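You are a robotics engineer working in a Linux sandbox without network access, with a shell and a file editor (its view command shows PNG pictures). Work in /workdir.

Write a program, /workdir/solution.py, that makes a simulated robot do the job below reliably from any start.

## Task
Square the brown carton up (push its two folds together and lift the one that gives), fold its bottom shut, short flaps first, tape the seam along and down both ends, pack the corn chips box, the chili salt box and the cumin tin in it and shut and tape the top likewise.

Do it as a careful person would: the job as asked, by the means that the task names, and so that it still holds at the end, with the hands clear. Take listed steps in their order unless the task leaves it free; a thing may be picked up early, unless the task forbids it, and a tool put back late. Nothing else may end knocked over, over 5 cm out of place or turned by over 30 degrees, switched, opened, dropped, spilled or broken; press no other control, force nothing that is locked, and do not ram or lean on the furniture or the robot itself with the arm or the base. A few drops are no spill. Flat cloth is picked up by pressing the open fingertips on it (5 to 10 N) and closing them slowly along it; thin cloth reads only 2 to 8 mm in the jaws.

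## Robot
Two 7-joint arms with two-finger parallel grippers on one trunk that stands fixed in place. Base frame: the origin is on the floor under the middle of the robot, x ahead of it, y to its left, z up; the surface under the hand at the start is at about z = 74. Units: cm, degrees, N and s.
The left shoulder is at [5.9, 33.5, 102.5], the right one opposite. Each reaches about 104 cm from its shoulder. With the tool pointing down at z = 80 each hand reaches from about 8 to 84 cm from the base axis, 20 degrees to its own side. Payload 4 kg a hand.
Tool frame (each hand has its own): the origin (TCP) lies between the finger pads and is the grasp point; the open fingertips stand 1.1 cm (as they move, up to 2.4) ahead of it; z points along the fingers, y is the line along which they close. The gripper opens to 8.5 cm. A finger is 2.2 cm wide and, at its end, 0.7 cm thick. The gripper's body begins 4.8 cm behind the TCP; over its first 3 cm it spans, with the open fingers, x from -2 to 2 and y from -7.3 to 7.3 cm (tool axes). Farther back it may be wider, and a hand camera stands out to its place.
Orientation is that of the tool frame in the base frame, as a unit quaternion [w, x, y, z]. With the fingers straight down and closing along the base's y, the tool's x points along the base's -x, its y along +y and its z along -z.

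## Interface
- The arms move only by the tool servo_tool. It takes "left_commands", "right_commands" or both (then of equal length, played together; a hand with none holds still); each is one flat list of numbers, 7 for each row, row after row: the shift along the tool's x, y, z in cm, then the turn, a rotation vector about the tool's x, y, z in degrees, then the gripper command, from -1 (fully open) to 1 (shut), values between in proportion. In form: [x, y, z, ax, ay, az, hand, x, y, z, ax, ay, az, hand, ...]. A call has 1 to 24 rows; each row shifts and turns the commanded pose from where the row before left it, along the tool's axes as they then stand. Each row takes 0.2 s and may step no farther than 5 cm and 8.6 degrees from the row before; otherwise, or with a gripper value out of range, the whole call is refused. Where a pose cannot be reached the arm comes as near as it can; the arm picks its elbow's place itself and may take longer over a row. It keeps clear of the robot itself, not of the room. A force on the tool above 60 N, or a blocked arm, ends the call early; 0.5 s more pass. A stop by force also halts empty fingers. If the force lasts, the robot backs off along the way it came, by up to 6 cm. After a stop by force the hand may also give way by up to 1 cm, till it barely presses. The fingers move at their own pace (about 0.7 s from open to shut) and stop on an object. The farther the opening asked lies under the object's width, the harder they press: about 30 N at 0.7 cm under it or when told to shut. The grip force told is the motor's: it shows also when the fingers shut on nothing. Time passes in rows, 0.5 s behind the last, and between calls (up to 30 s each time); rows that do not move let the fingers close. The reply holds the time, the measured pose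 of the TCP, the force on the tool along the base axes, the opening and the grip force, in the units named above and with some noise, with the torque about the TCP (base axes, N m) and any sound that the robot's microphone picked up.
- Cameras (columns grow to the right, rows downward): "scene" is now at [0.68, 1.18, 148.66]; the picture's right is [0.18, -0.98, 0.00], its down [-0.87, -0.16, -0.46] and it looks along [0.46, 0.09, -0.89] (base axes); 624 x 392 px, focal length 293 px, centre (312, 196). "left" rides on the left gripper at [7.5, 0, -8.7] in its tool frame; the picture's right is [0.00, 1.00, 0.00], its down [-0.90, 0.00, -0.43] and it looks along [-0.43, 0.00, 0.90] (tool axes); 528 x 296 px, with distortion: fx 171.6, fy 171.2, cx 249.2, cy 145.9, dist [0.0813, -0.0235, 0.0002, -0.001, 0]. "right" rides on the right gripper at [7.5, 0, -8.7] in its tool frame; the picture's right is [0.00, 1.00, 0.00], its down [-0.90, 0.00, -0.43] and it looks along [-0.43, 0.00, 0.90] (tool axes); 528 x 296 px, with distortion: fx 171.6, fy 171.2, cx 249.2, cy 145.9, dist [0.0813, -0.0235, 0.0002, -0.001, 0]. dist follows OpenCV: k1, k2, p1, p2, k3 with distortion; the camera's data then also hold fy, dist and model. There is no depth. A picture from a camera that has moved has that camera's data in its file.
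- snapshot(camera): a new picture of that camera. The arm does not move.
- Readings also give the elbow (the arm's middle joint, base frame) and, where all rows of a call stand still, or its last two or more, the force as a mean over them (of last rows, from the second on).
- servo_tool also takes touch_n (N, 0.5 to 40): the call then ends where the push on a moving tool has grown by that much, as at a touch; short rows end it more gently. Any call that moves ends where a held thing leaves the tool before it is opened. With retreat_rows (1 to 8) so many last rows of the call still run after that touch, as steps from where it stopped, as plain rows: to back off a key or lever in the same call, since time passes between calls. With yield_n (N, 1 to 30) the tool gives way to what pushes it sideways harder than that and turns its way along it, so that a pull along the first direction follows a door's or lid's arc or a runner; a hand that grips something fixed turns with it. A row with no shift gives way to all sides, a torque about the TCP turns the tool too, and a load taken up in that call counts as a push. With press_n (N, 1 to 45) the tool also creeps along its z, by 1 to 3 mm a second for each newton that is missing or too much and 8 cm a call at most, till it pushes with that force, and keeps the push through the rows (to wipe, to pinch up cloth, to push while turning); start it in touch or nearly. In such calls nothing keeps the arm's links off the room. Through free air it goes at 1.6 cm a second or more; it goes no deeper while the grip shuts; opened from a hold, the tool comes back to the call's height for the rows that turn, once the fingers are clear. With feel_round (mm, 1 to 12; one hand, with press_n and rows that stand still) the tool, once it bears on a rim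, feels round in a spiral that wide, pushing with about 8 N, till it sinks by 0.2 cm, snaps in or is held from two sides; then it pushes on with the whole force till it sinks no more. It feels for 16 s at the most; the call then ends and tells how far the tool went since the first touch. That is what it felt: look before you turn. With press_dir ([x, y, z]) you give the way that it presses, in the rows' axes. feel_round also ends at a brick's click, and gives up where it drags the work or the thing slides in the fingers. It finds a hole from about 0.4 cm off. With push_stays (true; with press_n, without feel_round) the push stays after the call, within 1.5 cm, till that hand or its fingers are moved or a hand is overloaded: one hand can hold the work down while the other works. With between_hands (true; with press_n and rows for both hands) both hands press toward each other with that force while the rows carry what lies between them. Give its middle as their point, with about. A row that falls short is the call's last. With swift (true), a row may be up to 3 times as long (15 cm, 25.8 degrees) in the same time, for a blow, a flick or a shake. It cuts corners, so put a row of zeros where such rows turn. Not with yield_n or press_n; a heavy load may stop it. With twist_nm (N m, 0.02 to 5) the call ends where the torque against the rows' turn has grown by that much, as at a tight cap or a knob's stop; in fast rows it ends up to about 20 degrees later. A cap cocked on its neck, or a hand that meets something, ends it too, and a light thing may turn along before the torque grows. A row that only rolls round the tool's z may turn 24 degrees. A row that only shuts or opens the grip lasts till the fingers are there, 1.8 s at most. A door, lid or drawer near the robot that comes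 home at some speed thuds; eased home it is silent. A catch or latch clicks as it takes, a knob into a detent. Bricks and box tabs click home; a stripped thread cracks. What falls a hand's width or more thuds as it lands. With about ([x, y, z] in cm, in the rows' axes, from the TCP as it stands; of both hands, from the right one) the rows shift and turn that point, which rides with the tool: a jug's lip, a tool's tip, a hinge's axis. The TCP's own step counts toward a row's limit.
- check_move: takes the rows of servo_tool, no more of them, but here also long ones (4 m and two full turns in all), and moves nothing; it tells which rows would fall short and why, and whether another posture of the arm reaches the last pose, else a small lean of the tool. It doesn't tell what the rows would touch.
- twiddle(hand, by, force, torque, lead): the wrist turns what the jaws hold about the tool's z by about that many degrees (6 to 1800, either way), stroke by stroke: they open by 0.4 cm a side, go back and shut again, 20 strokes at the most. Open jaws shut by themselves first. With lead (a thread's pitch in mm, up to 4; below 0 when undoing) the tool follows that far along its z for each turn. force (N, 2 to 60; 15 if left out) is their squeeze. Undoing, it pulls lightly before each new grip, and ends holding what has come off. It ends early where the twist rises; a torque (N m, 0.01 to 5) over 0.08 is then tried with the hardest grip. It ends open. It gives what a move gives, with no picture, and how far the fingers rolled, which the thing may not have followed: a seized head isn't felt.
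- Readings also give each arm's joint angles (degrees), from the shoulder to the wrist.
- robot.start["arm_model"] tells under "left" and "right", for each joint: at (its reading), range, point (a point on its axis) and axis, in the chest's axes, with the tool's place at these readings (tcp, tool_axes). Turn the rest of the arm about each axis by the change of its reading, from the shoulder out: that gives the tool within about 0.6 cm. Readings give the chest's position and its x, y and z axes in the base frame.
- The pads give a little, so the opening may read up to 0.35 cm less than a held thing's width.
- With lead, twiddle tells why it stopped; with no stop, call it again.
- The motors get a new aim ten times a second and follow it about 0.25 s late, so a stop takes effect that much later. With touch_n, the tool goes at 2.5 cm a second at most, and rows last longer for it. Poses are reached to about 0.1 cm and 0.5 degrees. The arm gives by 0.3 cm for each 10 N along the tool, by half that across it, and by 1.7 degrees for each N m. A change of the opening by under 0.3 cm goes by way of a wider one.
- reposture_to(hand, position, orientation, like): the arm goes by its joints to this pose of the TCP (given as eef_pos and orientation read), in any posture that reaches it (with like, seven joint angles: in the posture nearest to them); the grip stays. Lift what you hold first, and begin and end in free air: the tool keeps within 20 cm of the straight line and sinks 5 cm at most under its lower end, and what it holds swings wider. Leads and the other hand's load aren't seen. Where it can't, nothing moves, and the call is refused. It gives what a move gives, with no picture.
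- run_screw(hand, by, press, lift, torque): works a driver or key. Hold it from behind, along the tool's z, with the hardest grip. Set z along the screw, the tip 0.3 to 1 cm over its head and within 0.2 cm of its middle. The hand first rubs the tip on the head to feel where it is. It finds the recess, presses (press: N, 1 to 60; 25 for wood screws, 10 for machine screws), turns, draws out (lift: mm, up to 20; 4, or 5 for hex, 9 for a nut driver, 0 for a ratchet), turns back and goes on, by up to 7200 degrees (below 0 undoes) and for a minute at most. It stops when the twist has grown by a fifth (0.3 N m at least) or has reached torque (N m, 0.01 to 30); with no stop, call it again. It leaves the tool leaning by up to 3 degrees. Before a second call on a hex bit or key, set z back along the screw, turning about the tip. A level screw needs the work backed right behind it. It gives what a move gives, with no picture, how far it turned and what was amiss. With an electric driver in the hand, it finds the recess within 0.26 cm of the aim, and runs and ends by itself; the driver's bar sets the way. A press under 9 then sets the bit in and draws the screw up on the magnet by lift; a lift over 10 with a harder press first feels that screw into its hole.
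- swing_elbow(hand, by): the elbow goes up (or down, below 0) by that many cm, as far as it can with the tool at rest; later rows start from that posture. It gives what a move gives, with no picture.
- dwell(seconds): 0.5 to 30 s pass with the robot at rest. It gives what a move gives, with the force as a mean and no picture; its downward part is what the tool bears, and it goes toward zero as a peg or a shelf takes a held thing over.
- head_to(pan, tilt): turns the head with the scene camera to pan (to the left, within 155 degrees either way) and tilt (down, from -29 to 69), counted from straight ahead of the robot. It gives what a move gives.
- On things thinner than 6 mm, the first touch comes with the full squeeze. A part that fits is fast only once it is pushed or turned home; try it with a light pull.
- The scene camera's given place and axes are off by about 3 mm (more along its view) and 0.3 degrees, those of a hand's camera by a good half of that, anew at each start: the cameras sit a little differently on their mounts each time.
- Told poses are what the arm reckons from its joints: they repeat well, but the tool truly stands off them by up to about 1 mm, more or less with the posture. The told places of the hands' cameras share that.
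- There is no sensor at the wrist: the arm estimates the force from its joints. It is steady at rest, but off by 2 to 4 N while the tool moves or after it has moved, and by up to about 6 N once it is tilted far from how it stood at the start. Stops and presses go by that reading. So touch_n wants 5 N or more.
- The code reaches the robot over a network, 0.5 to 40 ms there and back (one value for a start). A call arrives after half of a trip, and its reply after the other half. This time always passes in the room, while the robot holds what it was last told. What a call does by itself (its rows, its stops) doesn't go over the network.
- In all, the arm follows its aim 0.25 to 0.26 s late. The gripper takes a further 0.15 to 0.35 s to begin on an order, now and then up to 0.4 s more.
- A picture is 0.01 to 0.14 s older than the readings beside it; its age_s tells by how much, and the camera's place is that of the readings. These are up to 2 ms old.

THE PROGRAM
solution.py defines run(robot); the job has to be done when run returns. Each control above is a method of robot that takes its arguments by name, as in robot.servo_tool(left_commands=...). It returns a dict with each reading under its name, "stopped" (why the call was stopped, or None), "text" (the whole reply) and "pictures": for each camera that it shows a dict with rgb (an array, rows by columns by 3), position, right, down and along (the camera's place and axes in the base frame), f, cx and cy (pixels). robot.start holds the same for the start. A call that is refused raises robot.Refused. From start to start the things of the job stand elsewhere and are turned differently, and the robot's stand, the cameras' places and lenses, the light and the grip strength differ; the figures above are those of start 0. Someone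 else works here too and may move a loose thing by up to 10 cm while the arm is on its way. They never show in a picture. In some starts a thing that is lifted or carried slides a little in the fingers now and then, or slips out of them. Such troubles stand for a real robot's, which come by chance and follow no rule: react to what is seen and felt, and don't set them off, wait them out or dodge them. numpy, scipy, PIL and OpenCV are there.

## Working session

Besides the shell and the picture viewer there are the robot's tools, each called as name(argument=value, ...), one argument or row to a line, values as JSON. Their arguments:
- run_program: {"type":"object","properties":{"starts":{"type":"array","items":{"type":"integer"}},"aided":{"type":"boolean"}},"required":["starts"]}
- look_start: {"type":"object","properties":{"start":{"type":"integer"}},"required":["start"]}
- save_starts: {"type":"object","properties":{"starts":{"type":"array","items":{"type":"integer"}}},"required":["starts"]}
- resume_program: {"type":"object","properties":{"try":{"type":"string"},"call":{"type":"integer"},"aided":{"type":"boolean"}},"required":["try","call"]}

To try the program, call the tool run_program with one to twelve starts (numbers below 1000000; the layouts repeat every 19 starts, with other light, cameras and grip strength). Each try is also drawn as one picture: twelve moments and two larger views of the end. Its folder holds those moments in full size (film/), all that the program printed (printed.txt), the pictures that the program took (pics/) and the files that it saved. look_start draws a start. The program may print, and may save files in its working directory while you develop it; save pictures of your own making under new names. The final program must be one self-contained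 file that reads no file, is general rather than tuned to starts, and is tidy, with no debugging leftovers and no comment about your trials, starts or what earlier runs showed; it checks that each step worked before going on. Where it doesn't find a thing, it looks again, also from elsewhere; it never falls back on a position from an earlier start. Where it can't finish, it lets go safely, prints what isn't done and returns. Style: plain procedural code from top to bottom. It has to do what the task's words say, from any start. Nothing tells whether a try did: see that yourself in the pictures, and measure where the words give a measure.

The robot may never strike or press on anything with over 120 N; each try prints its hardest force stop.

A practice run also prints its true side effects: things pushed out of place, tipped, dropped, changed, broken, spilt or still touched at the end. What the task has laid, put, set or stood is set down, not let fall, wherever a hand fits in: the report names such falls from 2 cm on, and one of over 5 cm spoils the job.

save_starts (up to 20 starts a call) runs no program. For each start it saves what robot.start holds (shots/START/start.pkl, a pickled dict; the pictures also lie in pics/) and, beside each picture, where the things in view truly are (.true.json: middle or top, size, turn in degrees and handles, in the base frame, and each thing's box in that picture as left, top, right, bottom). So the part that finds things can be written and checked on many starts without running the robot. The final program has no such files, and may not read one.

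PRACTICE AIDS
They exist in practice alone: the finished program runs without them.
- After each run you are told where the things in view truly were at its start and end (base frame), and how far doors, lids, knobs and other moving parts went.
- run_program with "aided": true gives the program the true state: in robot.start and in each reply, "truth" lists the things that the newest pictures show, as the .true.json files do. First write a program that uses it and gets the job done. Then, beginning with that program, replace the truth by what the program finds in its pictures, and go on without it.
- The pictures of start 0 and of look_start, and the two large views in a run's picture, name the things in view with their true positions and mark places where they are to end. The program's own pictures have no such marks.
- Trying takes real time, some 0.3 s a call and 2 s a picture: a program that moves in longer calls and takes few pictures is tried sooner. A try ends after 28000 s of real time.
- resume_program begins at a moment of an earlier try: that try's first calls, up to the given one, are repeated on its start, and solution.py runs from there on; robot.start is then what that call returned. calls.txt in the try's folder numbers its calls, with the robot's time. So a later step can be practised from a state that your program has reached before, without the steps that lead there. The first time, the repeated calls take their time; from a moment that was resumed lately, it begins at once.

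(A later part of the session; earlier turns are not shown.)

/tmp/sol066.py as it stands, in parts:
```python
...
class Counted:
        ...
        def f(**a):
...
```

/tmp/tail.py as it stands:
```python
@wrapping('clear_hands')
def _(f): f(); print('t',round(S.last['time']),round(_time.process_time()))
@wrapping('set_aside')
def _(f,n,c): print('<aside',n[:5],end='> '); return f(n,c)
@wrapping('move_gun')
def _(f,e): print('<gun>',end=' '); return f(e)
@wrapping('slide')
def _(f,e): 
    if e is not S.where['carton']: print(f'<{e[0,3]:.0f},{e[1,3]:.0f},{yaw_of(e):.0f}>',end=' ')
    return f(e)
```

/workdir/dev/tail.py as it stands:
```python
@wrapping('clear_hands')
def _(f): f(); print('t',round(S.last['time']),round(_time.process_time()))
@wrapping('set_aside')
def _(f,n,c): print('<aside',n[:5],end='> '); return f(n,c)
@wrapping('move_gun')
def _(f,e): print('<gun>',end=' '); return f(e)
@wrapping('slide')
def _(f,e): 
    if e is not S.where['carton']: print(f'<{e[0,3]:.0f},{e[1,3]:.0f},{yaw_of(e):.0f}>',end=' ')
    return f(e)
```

```bash
cd /workdir; cat dev/hook.py; cat dev/mock.py | head -70
```

```text
import pickle as _pk, time as _time, traceback as _tb
np.set_printoptions(precision=1, suppress=True, linewidth=200)
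NAMES={'tape gun':'red tape gun','leaflet':'carton leaflet',**{n:n for n in GOODS}}
TRUE={}; VIEWS=[]; CALLS=[]; STATES={}; WATCH={}; VERBOSE=[0]
def true_pose(name):
    t=TRUE
    if name=='carton':
        f=t.get('brown carton')
        if not f: return None
        k=t.get('brown carton back wall'); l=t.get('brown carton left wall'); r=t.get('brown carton right wall'); c=np.array(f['centre'])
        if S.stance not in('flat','lying'):
            if k: c=(c+k['centre'])/2
            elif l and r: c=(np.array(l['centre'])+r['centre'])/2
            else: return None
        return on_table(c[0],c[1],f['yaw'])
    t=t.get(NAMES[name]); return t and on_table(*t['centre'][:2],t['yaw'])
def state(): return _pk.loads(_pk.dumps({k:({a:b for a,b in v.items() if a not in('pictures','truth','arm_model')} if k=='last' else v) for k,v in vars(S).items() if k!='robot'}))
def dump(): _pk.dump(dict(views=VIEWS,calls=CALLS,states=STATES),open('log.pkl','wb'))
class Counted:
    def __init__(s,r,n): s.r=r; s.n=n; s.Refused=r.Refused; s.start=r.start; s.moving=True
    def __getattr__(s,k):
        def f(**a):
            try: out=getattr(s.r,k)(**a)
            finally: s.n+=1
            if k not in('snapshot','head_to'): TRUE.clear()
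            for t in out.get('truth',[]):
                TRUE[t['name']]=t; n=[a for a,b in NAMES.items() if b==t['name']]
                if n and n[0] in S.where:
                    c=np.array(t['centre'])
                    if n[0] in WATCH and np.linalg.norm(c-WATCH[n[0]])>.6: print(f'   ! {n[0]} moved',c-WATCH[n[0]],f'#{s.n}'); WATCH[n[0]]=c
                    WATCH.setdefault(n[0],c)
            for n in list(WATCH):
                if n not in S.where: del WATCH[n]
            st=out.get('stopped')
            if st and ('left the tool' not in st or any(v and h in st for h,v in S.held.items())): print(f'   STOP #{s.n}',k,st[:110])
            if 'thud' in out.get('text',''): print(f'   THUD #{s.n}')
            return out
        return f
def wrapping(name):
    def deco(w):
        f=globals()[name]; globals()[name]=lambda *a,**k: w(f,*a,**k)
    return deco
@wrapping('take_view')
def _(f,c):
    v=f(c); v.id=len(VIEWS); VIEWS.append(dict(cam=c,pan=v.pan,error=v.error,n=S.robot.n,q={h:joints(h) for h in HANDS},goal=dict(S.goal),load=dict(S.load))); return v
@wrapping('sighting')
def _(f,name,views,guesses):
    st=state(); r=f(name,views,guesses); t=true_pose(name) if not r or name!='carton' or r.form==S.stance else None
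    CALLS.append(dict(name=name,ids=[v.id for v in views],guesses=guesses,state=st,n=S.robot.n,true=t,r=r)); e=''
    bad=not r or r.quality<.25
    if r and t is not None:
        c=7.5*(r.form=='flat'); d=moved(np.linalg.inv(t)@r.pose,(c,0,0))-(c,0,0); a=0 if r.form==GOODS['cumin tin'] else wrap(yaw_of(r.pose)-yaw_of(t),180)
        e=f'err {d[:2]} {a:.0f}'; bad|=bool(np.linalg.norm(d[:2])>.7 or abs(a)>3)
    if bad or VERBOSE[0]: print(f'   see {name} c{len(CALLS)-1} #{S.robot.n}',f'{r.form if name=="carton" or r.form!=GOODS.get(name) else ""} q{r.quality:.2f} s{r.seen:.0f}' if r else 'NONE',e)
    return r
@wrapping('flap_angle')
def _(f,views,flap):
    a=f(views,flap); print(f'[{a}]',end=' '); return a
@wrapping('look_at_grip')
def _(f):
    g=S.grip
    try: f()
    finally:
        d,r=difference(np.linalg.inv(g),np.linalg.inv(S.grip))
        if VERBOSE[0] or np.linalg.norm(d)>1.5: print(f'   grip #{S.robot.n}',d,r)
@wrapping('roll')
def _(f,*p,**k):
    f(*p,**k)
    if VERBOSE[0]>1: print('   r',np.array(p[-1]),roller(),force('right')@lid()[:3,:3],len(S.heard))
@wrapping('stick_tape')
def _(f):
    g=S.grip; r=f(); print(f'[stuck {r:.1f} nudge {(S.grip-g)[2,3]:.1f}]',end=' '); return r
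@wrapping('attempt')
def _(f,what,step,*a):
    def logged():
        try: step()
        except Exception:
            STATES[-S.robot.n]=state(); print(f'   FAIL #{S.robot.n}',' < '.join(x.name for x in _tb.extract_tb(__import__('sys').exc_info()[2])[:0:-1] if x.name not in('<lambda>','_'))); raise
    STATES[S.robot.n]=dict(state(),what=what); print(f"{''.join(w[0] for w in what.split())}#{S.robot.n}",end=' ',flush=True)
    try: return f(what,logged,*a)
    finally: dump()
RESUME=None
@wrapping('begin')
def _(f,robot):
    if RESUME is None: f(Counted(robot,0))
    else:
        import base64; n,st=_pk.loads(base64.b64decode(RESUME)); goal=st['goal']; S.liked={}; S.crease=0.85; vars(S).update(st); S.robot=Counted(robot,n)
        if 'left_eef_pos' in robot.start: S.last=robot.start
        S.goal={h:(pose_of(h),goal[h][1]) for h in HANDS}
@wrapping('job')
def _(f):
    steps=f(); names=[w for w,_ in steps]; what=getattr(S,'what',names[0])
    return steps[names.index(what) if what in names else len(names):UNTIL[0]]
UNTIL=[None]
# kinematic smoke test: python3 dev/mock.py layouts...
import sys,pickle,json,glob,time,os
exec(open(os.environ.get('SOL','solution.py')).read())
src=open('dev/off.py').read(); exec(src[src.index('def things'):src.index('def fake')]); exec(src[src.index('CORNERS={'):src.index('def restore')])
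os.chdir('/workdir')
def dump(): pass
class Mock:
    class Refused(Exception): pass
    def __init__(s,st): s.start=st; s.q={h:np.array(st[h+'_joint angles']) for h in HANDS}; s.cmd=None; s.w=dict.fromkeys(HANDS,8.5); s.t=0
    def reply(s,text=''):
        o=dict(stopped=None,text=text,time=s.t)
        for h in HANDS:
            p=s.cmd[h]; x,y,z,w=Rotation.from_matrix(p[:3,:3]).as_quat()
            o.update({h+'_eef_pos':p[:3,3],h+'_orientation':[w,x,y,z],h+'_joint angles':s.q[h],h+'_force':[0,0,0],h+'_grip_width':s.w[h] or SIZE[0]})
        return o
    def init(s):
        if s.cmd is None: s.cmd={h:pose_of(h) for h in HANDS}
    def ik(s,h,p,q):
        q=q[None]
        for _ in range(4): q,e=step_toward(h,q,p)
        s.q[h]=q[0]; return e[0]<.5 and joint_margin(h,q)[0]>-1
    def servo_tool(s,touch_n=None,**a):
        s.init(); bad=False
        for h in HANDS:
            R=np.reshape(a[h+'_commands'],(-1,7)); assert len(R)<=24
            for r in R:
                assert np.linalg.norm(r[:3])<=5 and np.linalg.norm(r[3:6])<=8.6
                s.cmd[h]=s.cmd[h]@shift(*r[:3])@turn(r[3:6],1); s.w[h]=(1-r[6])*OPEN/2
                if np.abs(r[:6]).max()>1e-6 and not s.ik(h,s.cmd[h],s.q[h]): bad=h
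        s.t+=.2*len(R)+.5
        if bad: print('   REACH',bad,s.q[bad],' < '.join(x.name for x in _tb.extract_stack()[::-1][3:9] if x.name not in('<lambda>','_')))
        return s.reply()
    def reposture_to(s,hand,position,orientation,like):
        s.init(); p=shift(*position); p[:3,:3]=Rotation.from_quat([*orientation[1:],orientation[0]]).as_matrix(); s.cmd[hand]=p; s.ik(hand,p,np.array(like)); s.t+=2; return s.reply()
    def dwell(s,seconds): s.init(); s.t+=seconds; return s.reply()
    def head_to(s,pan,tilt): s.init(); return s.reply()
SIZE=[2.2]
@wrapping('pick_up')
def _(f,name,hand,path,size): SIZE[0]=size; f(name,hand,path,size)
def take_view(c): return SimpleNamespace(close=c in HANDS)
def unblocked(v,n): return v
def refine(*a): return SimpleNamespace(seen=0,quality=1)
def search(*a): return SimpleNamespace(pose=WORLD['table'],quality=1)
def sighting(name,views,guesses):
    g=guesses[-1] if name=='carton' else guesses[0]
    return SimpleNamespace(form=g[0],pose=WORLD.pop(name) if name in WORLD else g[1],quality=1)
def flap_angle(v,f): return S.flaps[f]
def look_at_grip(): S.load['right']=gun_balls(S.grip)
def pushes(z): return [10,10]
def match(*a): return [[1]]
def heard(s): return True
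def feel(hand,at,depths,wanted,direction):
    d=depths[np.argmin(np.abs(np.array(depths)-(-11.2 if depths[0]<-10 else -.5 if depths[0]==-1.8 else 1 if wanted==19 else 0)))]; go({hand:[at(d)]},.5); return d
def roller():
    r=(np.linalg.inv(lid())@pose_of('right')@np.linalg.inv(S.grip))[[0,2],3]
    if r[1]>-3 and -11<r[0]<11.9: r[1]=max(r[1],1.0)
    elif r[0]>11: r=np.array([12.3,r[1]-.01])
    else: r[0]=-12.2
    return r
def layout(s):
    th=things(s)
    if s==1: th['carton leaflet']=dict(centre=[93,-13],yaw=-82)
    if s==18: th['carton leaflet']=dict(centre=[86,-26],yaw=-79)
    if s==10: th['red tape gun']=dict(centre=[89.2,-30.7],yaw=34)
    W={n:on_table(*th[t]['centre'][:2],th[t]['yaw']) for n,t in {**NAMES,'carton':'brown carton'}.items()}; W['table']=on_table(*CORNERS[s],-44 if s==10 else -90); return W
def world(s):
    WORLD=layout(s%19)
    if s>=19:
        g=np.random.default_rng(s)
        for n in ('carton','tape gun',*GOODS):
```

```bash
cd /workdir; cat /tmp/clean.py dev/hook.py dev/tail.py > /tmp/devb.py; (OMP_NUM_THREADS=1 SOL=/tmp/devb.py timeout 500 python3 dev/mock.py 21 29 40 48 59 > /tmp/m1.txt 2>&1 &) ; OMP_NUM_THREADS=1 SOL=/tmp/devb.py timeout 500 python3 dev/mock.py 23 33 44 52 67 > /tmp/m2.txt 2>&1; sleep 40; tail -n 30 /tmp/m1.txt /tmp/m2.txt | cut -c1-330
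```

```text
==> /tmp/m1.txt <==
layout 21: ftt#0 stcu#7 ttbu#50 ftsbf#70 <38,-21,-130> ftlbf#114 ttb#142 [stuck -11.2 nudge 0.0] tttu#213 <42,-27,-96> stf#280 <41,-27,-120> ptccb#322 ptcsb#348 ptct#368 ftstf#388 <42,-15,-130> ftltf#421 ttt#449 [stuck -11.2 nudge 0.0] pttgb#519 cth#527 t 1149 26
The carton is packed and taped shut.
26s sim 1149
layout 29: ftt#0 stcu#7 ttbu#42 <57,-18,-96> ftsbf#78 <aside chili> <44,-6,-130> ftlbf#140 ttb#170 [stuck -11.2 nudge 0.0] tttu#234 <54,-18,-78> stf#299 <50,-12,-130> ptccb#344 ptcsb#364 ptct#381 ftstf#400 <44,-6,-125> ftltf#435 ttt#464 [stuck -11.2 nudge 0.0] pttgb#526 cth#536 t 1195 86
The carton is packed and taped shut.
61s sim 1195
layout 40: ftt#0 stcu#7 ttbu#42 <39,-27,-90> ftsbf#81 <38,-24,-135> ftlbf#122 ttb#151 [stuck -11.2 nudge 0.0] tttu#219 <42,-27,-90> stf#287 <41,-27,-120> ptccb#335 ptcsb#360 ptct#380 ftstf#398 <42,-15,-130> ftltf#431 ttt#459 [stuck -11.2 nudge 0.0] pttgb#529 cth#538 t 1173 114
The carton is packed and taped shut.
28s sim 1173
layout 48: ftt#0 stcu#7 ttbu#41 <60,-21,-96> ftsbf#77 <aside chili> <48,-9,-145> ftlbf#140 ttb#168 [stuck -11.2 nudge 0.0] tttu#237 <54,-18,-78> stf#313 
==> /tmp/m2.txt <==
layout 23: ftt#0 stcu#7 ttbu#28 <42,-18,-96> ftsbf#73 <40,-15,-130> ftlbf#113 ttb#140 [stuck -11.2 nudge 0.0] tttu#207 <42,-18,-96> stf#272 <38,-15,-130> ptccb#317 ptcsb#339 ptct#358 ftstf#380 <40,-15,-130> ftltf#416 ttt#445 [stuck -11.2 nudge 0.0] pttgb#516 cth#524 t 1143 21
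The carton is packed and taped shut.
21s sim 1143
layout 33: ftt#0 stcu#7 ttbu#28 <42,-18,-96> ftsbf#69 <40,-15,-130> ftlbf#109 ttb#136 [stuck -11.2 nudge 0.0] tttu#206 <42,-18,-96> stf#277 <aside corn > <aside chili> <aside cumin> <38,-15,-120> ptccb#357 ptcsb#385 ptct#407 ftstf#426 <40,-15,-130> ftltf#471 ttt#503 [stuck -11.2 nudge 0.0] pttgb#575 cth#585 t 1268 75
The carton is packed and taped shut.
54s sim 1268
layout 44: ftt#0 stcu#6 ttbu#23 <42,-18,-96> ftsbf#66 <40,-15,-130> ftlbf#106 ttb#135 [stuck -11.2 nudge 0.0] tttu#205 <42,-18,-96> stf#273 <38,-15,-130> ptccb#316 ptcsb#338 ptct#359 ftstf#378 <40,-15,-130> ftltf#414 ttt#444 [stuck -11.2 nudge 0.0] pttgb#516 cth#524 t 1136 94
The carton is packed and taped shut.
20s sim 1136
layout 52: ftt#0 stcu#7 ttbu#40 <42,-21,-96> ftsbf#76 <40,-15,-130> ftlbf#117 ttb#143 [stuck -11.2 nudge 0.0] tttu#216 <42,-21,-96> stf#286 <38,-21,-130> ptccb#332 ptcsb#360 ptct#381 ftstf#403 <40,-15,-130> ftltf#448 ttt#480 [stuck -11.2 nudge 0.0] pttgb#550 cth#558 t 1207 116
The carton is packed and taped shut.
22s sim 1207
layout 67: ftt#0 stcu#7 ttbu#41 <57,-18,-96> ftsbf#77 <aside chili> <48,-9,-145> ftlbf#143 ttb#174 [stuck -11.2 nudge 0.0] tttu#243 <54,-18,-78> stf#319 <53,-12,-90> ptccb#366 ptcsb#387 ptct#404 ftstf#422 <44,-6,-125> ftltf#460 ttt#490 [stuck -11.2 nudge 0.0] pttgb#552 cth#562 t 1250 180
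The carton is packed and taped shut.
64s sim 1250
```

```bash
cd /workdir; sleep 45; tail -n 6 /tmp/m1.txt | cut -c1-330; cmp solution.py /tmp/clean.py && echo same
```

```text
The carton is packed and taped shut.
28s sim 1173
layout 48: ftt#0 stcu#7 ttbu#41 <60,-21,-96> ftsbf#77 <aside chili> <48,-9,-145> ftlbf#140 ttb#168 [stuck -11.2 nudge 0.0] tttu#237 <54,-18,-78> stf#313 <aside cumin> <50,-12,-130> ptccb#374 ptcsb#394 ptct#413 ftstf#431 <44,-6,-125> ftltf#465 ttt#494 [stuck -11.2 nudge 0.0] pttgb#556 cth#566 t 1257 270
The carton is packed and taped shut.
157s sim 1257
layout 59: ftt#0 stcu#7 ttbu#42 
same
```

run_program(
  starts=[97,100,102,105],
)

```text
start 97: the program ran to its end; ended at 1569 s after 833 calls; force stops 0; side effects: none; picture: runs/080_start97/film.png
truly, at the start (base frame, cm): brown carton middle [41.5, -22.9, 74.2], turned -99.0 degrees; corn chips box middle [29.4, 1.5, 76.0], turned 65.0 degrees; brown carton inside top [37.1, -22.2, 81.8], turned -99.0 degrees; chili salt box middle [50.6, 4.4, 75.8], turned -12.0 degrees; cumin tin middle [42.0, -4.7, 75.9], turned -28.0 degrees; red tape gun middle [41.6, -58.0, 76.9], turned 16.0 degrees; brown carton back top flap middle [47.8, -39.2, 75.1], turned to 0.0 degrees (shut 90.0, open 0.0); brown carton back wall middle [39.0, -37.7, 75.1], turned to 178.0 degrees (shut 90.0, open 0.0); brown carton left bottom flap middle [33.7, -18.1, 74.8], turned to 0.0 degrees (shut 90.0, open 0.0); brown carton left wall middle [42.1, -19.5, 74.8], turned to 2.0 degrees (shut 90.0, open 0.0); brown carton front bottom flap middle [32.7, -21.5, 74.2], turned to 0.0 degrees (shut 90.0, open 0.0); brown carton left top flap middle [50.4, -20.9, 74.8], turned to 0.0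 degrees (shut 90.0, open 0.0); brown carton front top flap middle [50.3, -24.4, 74.2], turned to 0.0 degrees (shut 90.0, open 0.0); brown carton back bottom flap middle [30.3, -36.3, 75.1], turned to 0.0 degrees (shut 90.0, open 0.0)
truly, at the end (base frame, cm): brown carton middle [45.8, -20.0, 79.2], turned -129.0 degrees; red tape gun middle [41.8, -58.2, 76.9], turned 14.0 degrees; brown carton right top flap middle [35.2, -20.8, 83.8], turned to 92.0 degrees (shut 90.0, open 0.0); brown carton right wall middle [32.8, -23.7, 79.2], turned to 89.9 degrees (shut 90.0, open 0.0); brown carton front top flap middle [42.9, -17.6, 84.3], turned to 90.4 degrees (shut 90.0, open 0.0); brown carton back top flap middle [36.9, -12.7, 84.3], turned to 90.4 degrees (shut 90.0, open 0.0)
truly, parts that move: brown carton back top flap turns from 90 (shut) to 0 (open) degrees: 0 at the start, -98 to 90.5 on the way, 90.4 at the end; brown carton back wall turns from 90 (shut) to 0 (open) degrees: 178 at the start, 48 to 178 on the way, 90.1 at the end; brown carton left bottom flap turns from 90 (shut) to 0 (open) degrees: 0 at the start, 0 to 153.2 on the way, 89.9 at the end; brown carton left wall turns from 90 (shut) to 0 (open) degrees: 2 at the start, 2 to 132 on the way, 89.9 at the end; brown carton front bottom flap turns from 90 (shut) to 0 (open) degrees: 0 at the start, 0 to 90.5 on the way, 90 at the end; brown carton left top flap turns from 90 (shut) to 0 (open) degrees: 0 at the start, 0 to 151.6 on the way, 92 at the end; brown carton front top flap turns from 90 (shut) to 0 (open) degrees: 0 at the start, -97.2 to 90.4 on the way, 90.4 at the end; brown carton back bottom flap turns from 90 (shut) to 0 (open) degrees: 0 at the start, 0 to 90.5 on the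 way, 90 at the end
The carton is packed and taped shut.

start 100: the program ran to its end; ended at 1436 s after 758 calls; force stops 0; side effects: none; picture: runs/080_start100/film.png
truly, at the start (base frame, cm): brown carton middle [40.7, -16.7, 74.2], turned -109.0 degrees; corn chips box middle [39.2, 17.3, 76.0], turned 171.0 degrees; brown carton inside top [36.5, -15.3, 81.8], turned -109.0 degrees; chili salt box middle [41.3, 6.3, 75.8], turned -124.0 degrees; cumin tin middle [55.6, -2.1, 75.9], turned 13.0 degrees; brown carton back top flap middle [44.3, -33.8, 75.1], turned to 0.0 degrees (shut 90.0, open 0.0); brown carton front top flap middle [49.1, -19.6, 74.2], turned to 0.0 degrees (shut 90.0, open 0.0); brown carton left top flap middle [49.9, -16.2, 74.8], turned to 0.0 degrees (shut 90.0, open 0.0); brown carton back wall middle [35.9, -30.9, 75.1], turned to 178.0 degrees (shut 90.0, open 0.0); brown carton left wall middle [41.8, -13.4, 74.8], turned to 2.0 degrees (shut 90.0, open 0.0); brown carton back bottom flap middle [27.4, -28.1, 75.1], turned to 0.0 degrees (shut 90.0, open 0.0); brown carton front bottom flap middle [32.3, -13.9, 74.2], turned to 0.0 degrees (shut 90.0, open 0.0); brown carton left bottom flap middle [33.8, -10.7, 74.8], turned to 0.0 degrees (shut 90.0, open 0.0); red tape gun middle [55.2, -48.6, 76.9], turned -1.0 degrees; carton leaflet middle [76.6, -12.0, 87.3], turned -97.0 degrees
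truly, at the end (base frame, cm): brown carton middle [46.2, -20.2, 79.2], turned -129.0 degrees; brown carton right top flap middle [35.8, -21.1, 83.8], turned to 91.8 degrees (shut 90.0, open 0.0); red tape gun middle [55.4, -49.0, 76.9], turned 0.0 degrees; brown carton right wall middle [33.3, -24.0, 79.2], turned to 91.2 degrees (shut 90.0, open 0.0); brown carton front top flap middle [43.2, -17.8, 84.3], turned to 90.4 degrees (shut 90.0, open 0.0); brown carton back top flap middle [37.4, -12.7, 84.3], turned to 90.4 degrees (shut 90.0, open 0.0)
truly, parts that move: brown carton back top flap turns from 90 (shut) to 0 (open) degrees: 0 at the start, -98.2 to 90.5 on the way, 90.4 at the end; brown carton front top flap turns from 90 (shut) to 0 (open) degrees: 0 at the start, -97.2 to 90.4 on the way, 90.4 at the end; brown carton left top flap turns from 90 (shut) to 0 (open) degrees: 0 at the start, 0 to 151.2 on the way, 92.6 at the end; brown carton back wall turns from 90 (shut) to 0 (open) degrees: 178 at the start, 47.2 to 178 on the way, 88.8 at the end; brown carton left wall turns from 90 (shut) to 0 (open) degrees: 2 at the start, 2 to 132.8 on the way, 91.2 at the end; brown carton back bottom flap turns from 90 (shut) to 0 (open) degrees: 0 at the start, 0 to 90.4 on the way, 90 at the end; brown carton front bottom flap turns from 90 (shut) to 0 (open) degrees: 0 at the start, 0 to 90.5 on the way, 90 at the end; brown carton left bottom flap turns from 90 (shut) to 0 (open) degrees: 0 at the start, 0 to 151.2 on the way, 89.7 at the end
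The carton is packed and taped shut.

start 102: the program ran to its end; ended at 1528 s after 829 calls; force stops 0; side effects: none; picture: runs/080_start102/film.png
truly, at the start (base frame, cm): brown carton middle [36.9, -10.5, 74.2], turned -79.0 degrees; corn chips box middle [39.7, 8.8, 76.0], turned -177.0 degrees; brown carton inside top [32.6, -11.4, 81.8], turned -79.0 degrees; chili salt box middle [48.1, 21.0, 75.8], turned -14.0 degrees; cumin tin middle [53.9, 10.5, 75.9], turned -58.0 degrees; brown carton back top flap middle [48.6, -23.4, 75.1], turned to 0.0 degrees (shut 90.0, open 0.0); brown carton back wall middle [39.9, -25.2, 75.1], turned to 178.0 degrees (shut 90.0, open 0.0); brown carton front top flap middle [45.7, -8.7, 74.2], turned to 0.0 degrees (shut 90.0, open 0.0); brown carton left top flap middle [44.6, -5.3, 74.8], turned to 0.0 degrees (shut 90.0, open 0.0); brown carton back bottom flap middle [31.2, -26.9, 75.1], turned to 0.0 degrees (shut 90.0, open 0.0); red tape gun middle [50.6, -44.8, 76.9], turned 7.0 degrees; brown carton left wall middle [36.3, -7.0, 74.8], turned to 2.0 degrees (shut 90.0, open 0.0); brown carton front bottom flap middle [28.2, -12.2, 74.2], turned to 0.0 degrees (shut 90.0, open 0.0); brown carton left bottom flap middle [27.9, -8.7, 74.8], turned to 0.0 degrees (shut 90.0, open 0.0); carton leaflet middle [75.1, -3.1, 87.3], turned -102.0 degrees
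truly, at the end (base frame, cm): brown carton middle [45.9, -20.6, 79.2], turned -129.0 degrees; red tape gun middle [50.9, -44.8, 76.9], turned 18.0 degrees; brown carton right top flap middle [35.3, -21.5, 83.8], turned to 92.4 degrees (shut 90.0, open 0.0); brown carton right wall middle [32.9, -24.4, 79.2], turned to 90.6 degrees (shut 90.0, open 0.0); brown carton front top flap middle [42.9, -18.2, 84.3], turned to 90.4 degrees (shut 90.0, open 0.0); brown carton back top flap middle [36.9, -13.2, 84.3], turned to 90.5 degrees (shut 90.0, open 0.0)
truly, parts that move: brown carton back top flap turns from 90 (shut) to 0 (open) degrees: 0 at the start, -98.1 to 90.5 on the way, 90.5 at the end; brown carton back wall turns from 90 (shut) to 0 (open) degrees: 178 at the start, 46.6 to 178 on the way, 89.4 at the end; brown carton front top flap turns from 90 (shut) to 0 (open) degrees: 0 at the start, -97.6 to 90.5 on the way, 90.4 at the end; brown carton left top flap turns from 90 (shut) to 0 (open) degrees: 0 at the start, 0 to 151.7 on the way, 92.9 at the end; brown carton back bottom flap turns from 90 (shut) to 0 (open) degrees: 0 at the start, 0 to 90.4 on the way, 90 at the end; brown carton left wall turns from 90 (shut) to 0 (open) degrees: 2 at the start, 2 to 133.4 on the way, 90.6 at the end; brown carton front bottom flap turns from 90 (shut) to 0 (open) degrees: 0 at the start, 0 to 90.5 on the way, 90 at the end; brown carton left bottom flap turns from 90 (shut) to 0 (open) degrees: 0 at the start, 0 to 150 on the way, 89.7 at the end
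The carton is packed and taped shut.

start 105: the program ran to its end; ended at 2176 s after 1063 calls; force stops 0; side effects: none; picture: runs/080_start105/film.png
truly, at the start (base frame, cm): brown carton middle [62.6, -6.6, 74.2], turned -56.0 degrees; corn chips box middle [52.7, 18.5, 76.0], turned -163.0 degrees; brown carton inside top [58.9, -9.1, 81.8], turned -56.0 degrees; chili salt box middle [40.1, -6.2, 75.8], turned 177.0 degrees; cumin tin middle [41.5, 5.2, 75.9], turned -131.0 degrees; brown carton back bottom flap middle [63.5, -24.0, 75.1], turned to 0.0 degrees (shut 90.0, open 0.0); brown carton back wall middle [70.9, -19.1, 75.1], turned to 178.0 degrees (shut 90.0, open 0.0); brown carton front bottom flap middle [55.2, -11.6, 74.2], turned to 0.0 degrees (shut 90.0, open 0.0); brown carton left bottom flap middle [53.5, -8.4, 74.8], turned to 0.0 degrees (shut 90.0, open 0.0); carton leaflet middle [79.2, 23.8, 87.3], turned -35.0 degrees; brown carton left wall middle [60.6, -3.7, 74.8], turned to 2.0 degrees (shut 90.0, open 0.0); brown carton back top flap middle [78.3, -14.1, 75.1], turned to 0.0 degrees (shut 90.0, open 0.0); brown carton left top flap middle [67.7, 1.0, 74.8], turned to 0.0 degrees (shut 90.0, open 0.0); brown carton front top flap middle [69.9, -1.7, 74.2], turned to 0.0 degrees (shut 90.0, open 0.0); red tape gun middle [89.2, -30.7, 76.9], turned 34.0 degrees
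truly, at the end (base frame, cm): brown carton middle [52.0, -14.3, 79.2], turned -129.0 degrees; brown carton right top flap middle [41.4, -15.2, 83.7], turned to 92.9 degrees (shut 90.0, open 0.0); brown carton right wall middle [39.0, -18.2, 79.2], turned to 90.1 degrees (shut 90.0, open 0.0)
truly, parts that move: brown carton back bottom flap turns from 90 (shut) to 0 (open) degrees: 0 at the start, 0 to 90.5 on the way, 90 at the end; brown carton back wall turns from 90 (shut) to 0 (open) degrees: 178 at the start, 46.2 to 178 on the way, 89.9 at the end; brown carton front bottom flap turns from 90 (shut) to 0 (open) degrees: 0 at the start, 0 to 90.5 on the way, 90 at the end; brown carton left bottom flap turns from 90 (shut) to 0 (open) degrees: 0 at the start, 0 to 150.2 on the way, 89.7 at the end; brown carton left wall turns from 90 (shut) to 0 (open) degrees: 2 at the start, 2 to 133.8 on the way, 90.1 at the end; brown carton back top flap turns from 90 (shut) to 0 (open) degrees: 0 at the start, -97.6 to 90.5 on the way, 90.5 at the end; brown carton left top flap turns from 90 (shut) to 0 (open) degrees: 0 at the start, 0 to 150.6 on the way, 92.8 at the end; brown carton front top flap turns from 90 (shut) to 0 (open) degrees: 0 at the start, -97.5 to 90.5 on the way, 90.5 at the end
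spread the flaps: stopped in row 22 (left hand): the force on the tool changed by as much as was asked; the commanded pose now lies on the row's line, as far along as the tool got
spread the flaps: the chili salt box has slipped from the left hand
lifting the left hand: a pose is out of reach
The carton is packed and taped shut.
```

View /workdir/runs/080_start105/film.png

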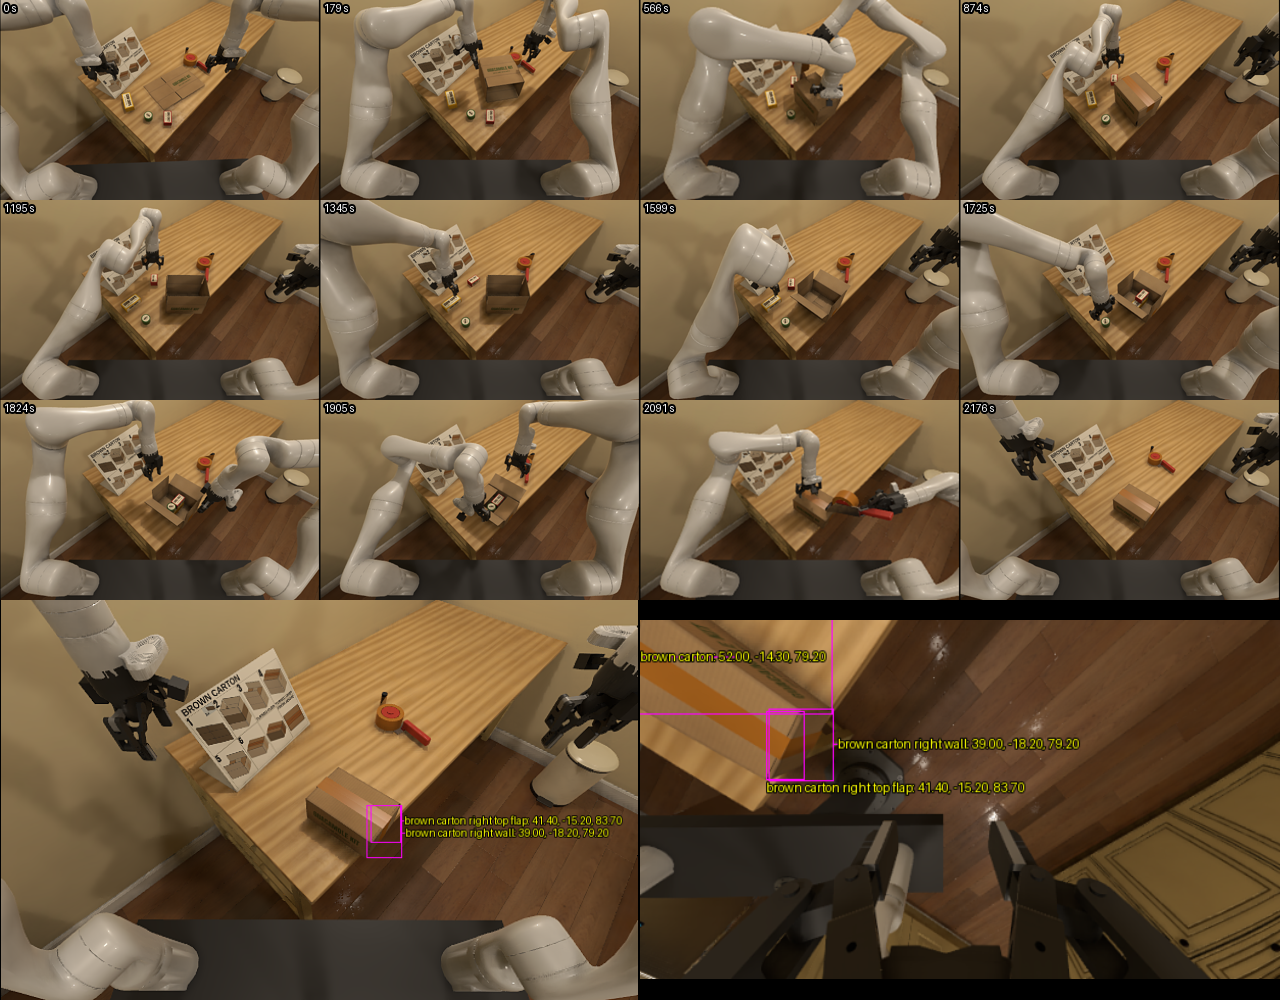

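```bash
cd /workdir; ls runs/080_start105 runs/080_start105/film; cat runs/080_start105/printed.txt; cat dev/lastpics.py; grep -n -i "stop\|thud" runs/080_start105/calls.txt | head -20; head -5 runs/080_start105/calls.txt
```

```text
runs/080_start105:
calls.txt
film
film.png
pics
printed.txt
solution.py

runs/080_start105/film:
00_0s.png
01_179s.png
02_566s.png
03_874s.png
04_1195s.png
05_1345s.png
06_1599s.png
07_1725s.png
08_1824s.png
09_1905s.png
10_2091s.png
11_2176s.png
spread the flaps: stopped in row 22 (left hand): the force on the tool changed by as much as was asked; the commanded pose now lies on the row's line, as far along as the tool got
spread the flaps: the chili salt box has slipped from the left hand
lifting the left hand: a pose is out of reach
The carton is packed and taped shut.
import sys,glob,os,cv2,numpy as np
sys.path.insert(0,'dev'); from vis import save
ims=[]
for r in sys.argv[1:]:
    f=sorted(glob.glob(f'runs/{r}*/pics/*scene.png'),key=lambda f:int(os.path.basename(f).split('_')[0]))[-1]
    ims.append(cv2.resize(cv2.imread(f)[60:330,150:500,::-1],None,fx=2,fy=2,interpolation=cv2.INTER_CUBIC))
save('view/a.png',ims,min(3,len(ims)))
1 2.5 s servo_tool
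2 4.8 s reposture_to
3 6.7 s reposture_to
4 8.8 s reposture_to
5 10.9 s reposture_to
```

```bash
cd /workdir; cat > dev/ends.py <<'E'
import sys,glob,cv2,numpy as np
rows=[]
for r in sys.argv[1:]:
    d=glob.glob(f'runs/{r}')[0]; f=sorted(glob.glob(d+'/film/*.png'))
    ims=[cv2.imread(x) for x in (f[4],f[5],f[7],f[8],f[-1])]
    h,w=ims[0].shape[:2]
    rows.append(np.hstack([cv2.resize(i[int(.2*h):int(.85*h),int(.25*w):int(.8*w)],(380,280),interpolation=cv2.INTER_AREA) for i in ims]))
cv2.imwrite('view/a.png',np.vstack(rows))
E
python3 dev/ends.py 080_start97 080_start100 080_start102; ps aux | grep mock | head -3; tail -n 3 /tmp/m1.txt | cut -c1-400; stat -c '%y %n' runs/080_*/film.png runs/080_*/solution.py
```

```text
agent    11716  0.0  0.0   4320  2684 ?        S    10:13   0:00 grep mock
layout 59: ftt#0 stcu#7 ttbu#42 ftsbf#68 <38,-21,-130> ftlbf#115 ttb#143 [stuck -11.2 nudge 0.0] tttu#213 <42,-24,-96> stf#281 <38,-24,-120> ptccb#326 ptcsb#353 ptct#376 ftstf#397 <40,-15,-130> ftltf#441 ttt#475 [stuck -11.2 nudge 0.0] pttgb#545 cth#553 t 1198 291
The carton is packed and taped shut.
21s sim 1198
1970-01-01 00:00:00.000000000 +0000 runs/080_start100/film.png
1970-01-01 00:00:00.000000000 +0000 runs/080_start102/film.png
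1970-01-01 00:00:00.000000000 +0000 runs/080_start105/film.png
1970-01-01 00:00:00.000000000 +0000 runs/080_start97/film.png
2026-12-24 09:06:26.524406904 +0000 runs/080_start100/solution.py
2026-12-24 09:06:26.626719977 +0000 runs/080_start102/solution.py
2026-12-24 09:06:26.661064058 +0000 runs/080_start105/solution.py
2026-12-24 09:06:26.446294308 +0000 runs/080_start97/solution.py
```

View /workdir/view/a.png

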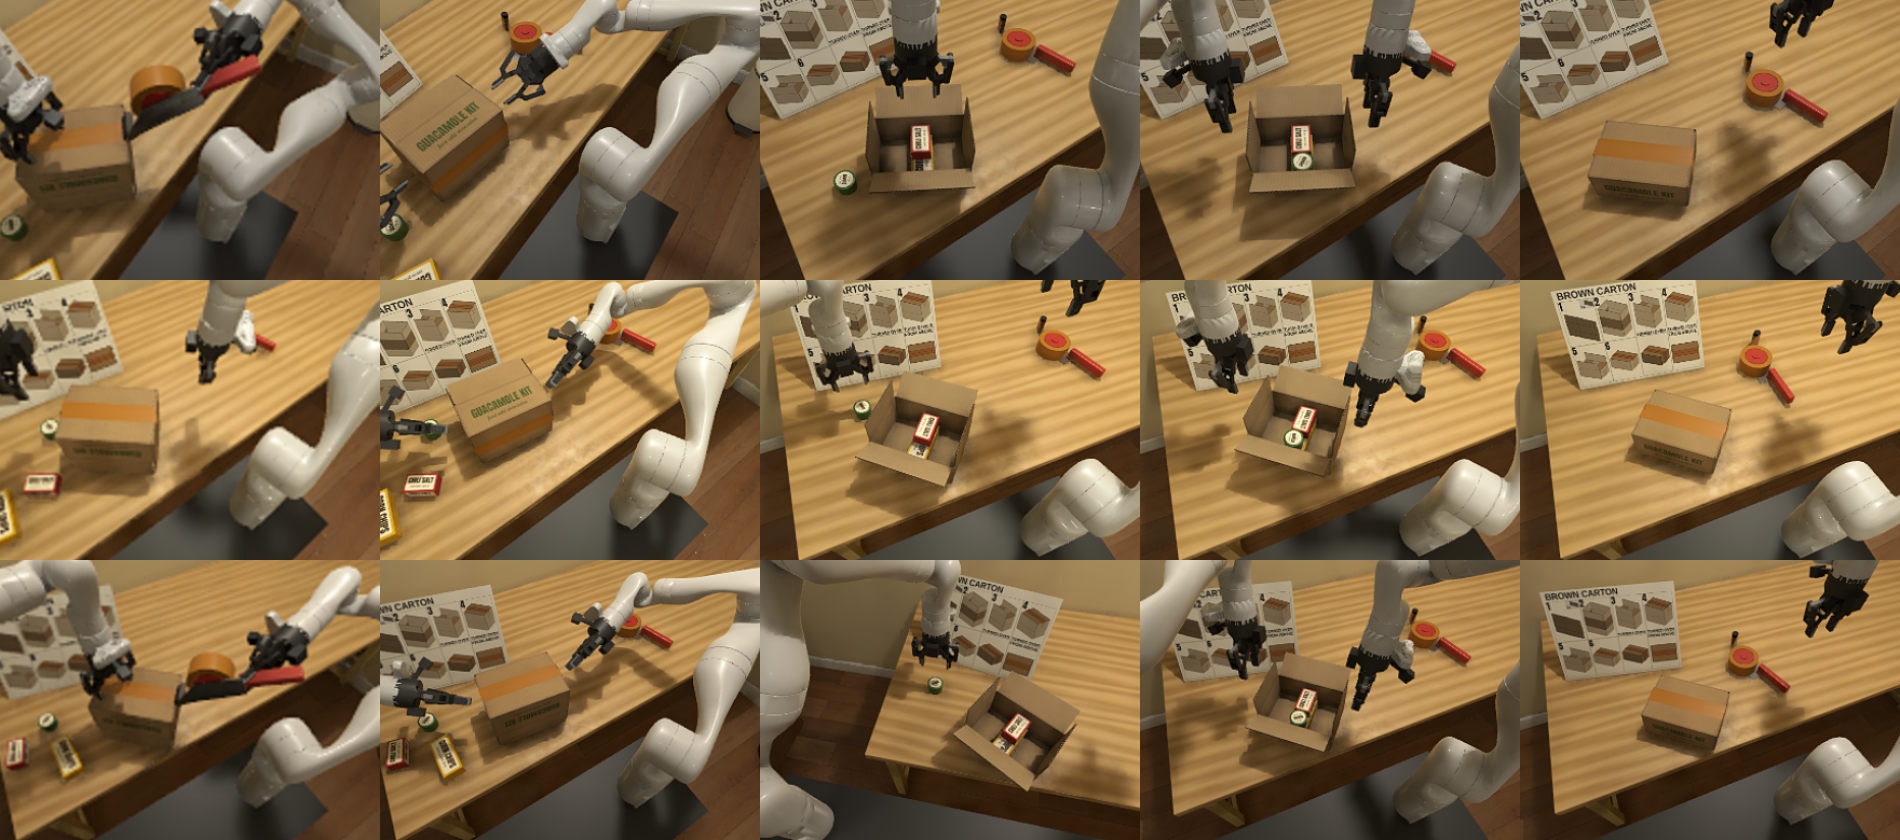

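```bash
cd /workdir; awk '$2>1130 && $2<1400' runs/080_start105/calls.txt | cut -c1-60 | awk '{printf "%s %s %s | ", $1,$2,substr($4,1,5)}'; echo; ls runs/080_start105/pics | grep png | tr '\n' ' ' | cut -c1-5000
```

```text
544 1132.0 servo | 545 1132.7 servo | 546 1137.6 servo | 547 1138.9 servo | 548 1140.2 servo | 549 1141.5 servo | 550 1142.8 servo | 551 1144.1 servo | 552 1145.4 servo | 553 1146.7 servo | 554 1148.0 servo | 555 1149.3 servo | 556 1151.4 servo | 557 1154.3 servo | 558 1155.0 servo | 559 1155.0 snaps | 560 1155.3 snaps | 561 1187.4 repos | 562 1189.5 repos | 563 1191.7 repos | 564 1193.9 repos | 565 1195.2 servo | 566 1195.2 snaps | 567 1195.4 snaps | 568 1197.4 repos | 569 1197.4 snaps | 570 1197.6 snaps | 571 1203.7 servo | 572 1204.3 servo | 573 1206.9 servo | 574 1210.4 servo | 575 1213.7 servo | 576 1215.2 dwell | 577 1219.7 servo | 578 1221.2 dwell | 579 1223.2 repos | 580 1224.9 repos | 581 1226.7 repos | 582 1228.4 repos | 583 1229.9 repos | 584 1229.9 snaps | 585 1230.1 snaps | 586 1231.7 head_ | 587 1231.7 snaps | 588 1233.2 head_ | 589 1233.2 snaps | 590 1265.1 repos | 591 1266.9 repos | 592 1268.4 repos | 593 1269.5 repos | 594 1270.8 servo | 595 1270.8 snaps | 596 1271.0 snaps | 597 1277.0 servo | 598 1277.8 servo | 599 1280.1 servo | 600 1283.6 servo | 601 1286.3 servo | 602 1287.0 servo | 603 1291.9 servo | 604 1293.2 servo | 605 1294.5 servo | 606 1295.8 servo | 607 1297.1 servo | 608 1298.4 servo | 609 1299.7 servo | 610 1301.0 servo | 611 1302.3 servo | 612 1303.6 servo | 613 1305.7 servo | 614 1308.6 servo | 615 1309.3 servo | 616 1309.3 snaps | 617 1309.5 snaps | 618 1341.3 repos | 619 1343.3 repos | 620 1345.0 servo | 621 1345.0 snaps | 622 1345.2 snaps | 623 1351.3 servo | 624 1352.1 servo | 625 1354.6 servo | 626 1358.1 servo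 | 627 1359.6 servo | 628 1360.3 servo | 629 1365.2 servo | 630 1366.5 servo | 631 1367.8 servo | 632 1369.1 servo | 633 1370.4 servo | 634 1371.7 servo | 635 1373.0 servo | 636 1374.3 servo | 637 1375.6 servo | 638 1376.9 servo | 639 1378.2 servo | 640 1380.7 servo | 641 1383.8 servo | 642 1384.5 servo | 643 1384.5 snaps | 644 1384.8 snaps | 
000_left.png 000_right.png 000_scene.png 009_left.png 010_right.png 012_scene.png 014_scene.png 035_scene.png 036_left.png 037_right.png 053_scene.png 054_left.png 055_right.png 064_scene.png 065_left.png 066_right.png 082_scene.png 083_left.png 084_right.png 093_scene.png 094_left.png 095_right.png 104_scene.png 105_left.png 106_right.png 1074_scene.png 1075_left.png 1076_right.png 1093_scene.png 1094_right.png 124_scene.png 125_left.png 126_right.png 135_scene.png 136_left.png 137_right.png 147_scene.png 148_left.png 149_right.png 172_scene.png 173_left.png 189_scene.png 190_left.png 191_right.png 201_scene.png 202_left.png 203_right.png 209_scene.png 210_left.png 211_right.png 228_scene.png 229_left.png 230_right.png 246_scene.png 247_left.png 248_right.png 264_scene.png 265_left.png 266_right.png 276_scene.png 277_right.png 281_right.png 291_right.png 292_scene.png 293_left.png 294_right.png 382_scene.png 383_left.png 384_right.png 397_scene.png 398_right.png 413_scene.png 414_right.png 436_scene.png 437_left.png 438_right.png 452_scene.png 453_left.png 476_scene.png 477_left.png 487_scene.png 488_left.png 489_right.png 497_scene.png 498_left.png 499_right.png 513_scene.png 514_left.png 515_right.png 525_scene.png 526_left.png 527_right.png 537_scene.png 538_left.png 539_right.png 547_scene.png 548_left.png 549_right.png 556_scene.png 557_left.png 568_left.png 569_right.png 571_scene.png 573_scene.png 576_scene.png 577_left.png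 597_scene.png 598_left.png 604_scene.png 605_left.png 607_scene.png 608_left.png 622_left.png 623_right.png 625_scene.png 627_scene.png 633_scene.png 634_left.png 654_scene.png 655_left.png 659_scene.png 660_left.png 681_scene.png 682_left.png 691_scene.png 692_left.png 713_scene.png 714_left.png 723_scene.png 724_left.png 725_right.png 733_scene.png 734_left.png 735_right.png 750_scene.png 751_left.png 752_right.png 765_scene.png 766_left.png 767_right.png 782_scene.png 783_left.png 791_scene.png 792_left.png 808_scene.png 809_left.png 814_scene.png 815_left.png 822_scene.png 823_left.png 839_scene.png 840_left.png 847_scene.png 848_left.png 854_scene.png 855_left.png 873_scene.png 874_left.png 890_scene.png 891_left.png 892_right.png 900_scene.png 901_left.png 902_right.png 907_scene.png 908_left.png 909_right.png 925_scene.png 926_left.png 927_right.png 944_scene.png 945_left.png 946_right.png 964_scene.png 965_left.png 966_right.png 972_scene.png 973_right.png 977_right.png 986_right.png 987_scene.png 988_left.png 989_right.png 
```

```bash
cd /workdir; python3 - <<'E'
import cv2,numpy as np
d='runs/080_start105/pics/'
def im(n):
    i=cv2.imread(d+n+'.png')
    if 'scene' in n: i=i[20:316,50:578]
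    return cv2.putText(i.copy(),n,(5,20),0,.6,(0,255,255),2)
L=[['547_scene','556_scene','557_left'],['571_scene','576_scene','577_left'],['597_scene','604_scene','605_left'],['607_scene','608_left','627_scene']]
cv2.imwrite('view/a.png',np.vstack([np.hstack([im(n) for n in r]) for r in L]))
E
awk '$1>500 && $1<548' runs/080_start105/calls.txt | awk '{printf "%s %s %s | ", $1,$2,substr($4,1,5)}'
```

```text
501 984.5 snaps | 502 989.5 servo | 503 991.6 servo | 504 996.9 servo | 505 997.6 servo | 506 999.1 servo | 507 1000.4 servo | 508 1001.7 servo | 509 1001.8 snaps | 510 1002.0 snaps | 511 1002.2 snaps | 512 1034.3 repos | 513 1036.4 repos | 514 1038.7 repos | 515 1041.1 repos | 516 1043.1 repos | 517 1045.0 servo | 518 1045.0 snaps | 519 1045.3 snaps | 520 1051.2 servo | 521 1052.7 dwell | 522 1058.1 servo | 523 1063.4 servo | 524 1065.6 repos | 525 1068.1 repos | 526 1070.2 repos | 527 1072.4 repos | 528 1074.6 repos | 529 1076.8 repos | 530 1076.8 snaps | 531 1077.0 snaps | 532 1078.7 head_ | 533 1078.7 snaps | 534 1080.3 head_ | 535 1080.3 snaps | 536 1112.1 repos | 537 1113.8 repos | 538 1113.8 snaps | 539 1114.1 snaps | 540 1120.4 servo | 541 1121.1 servo | 542 1123.4 servo | 543 1126.9 servo | 544 1132.0 servo | 545 1132.7 servo | 546 1137.6 servo | 547 1138.9 servo | 
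```

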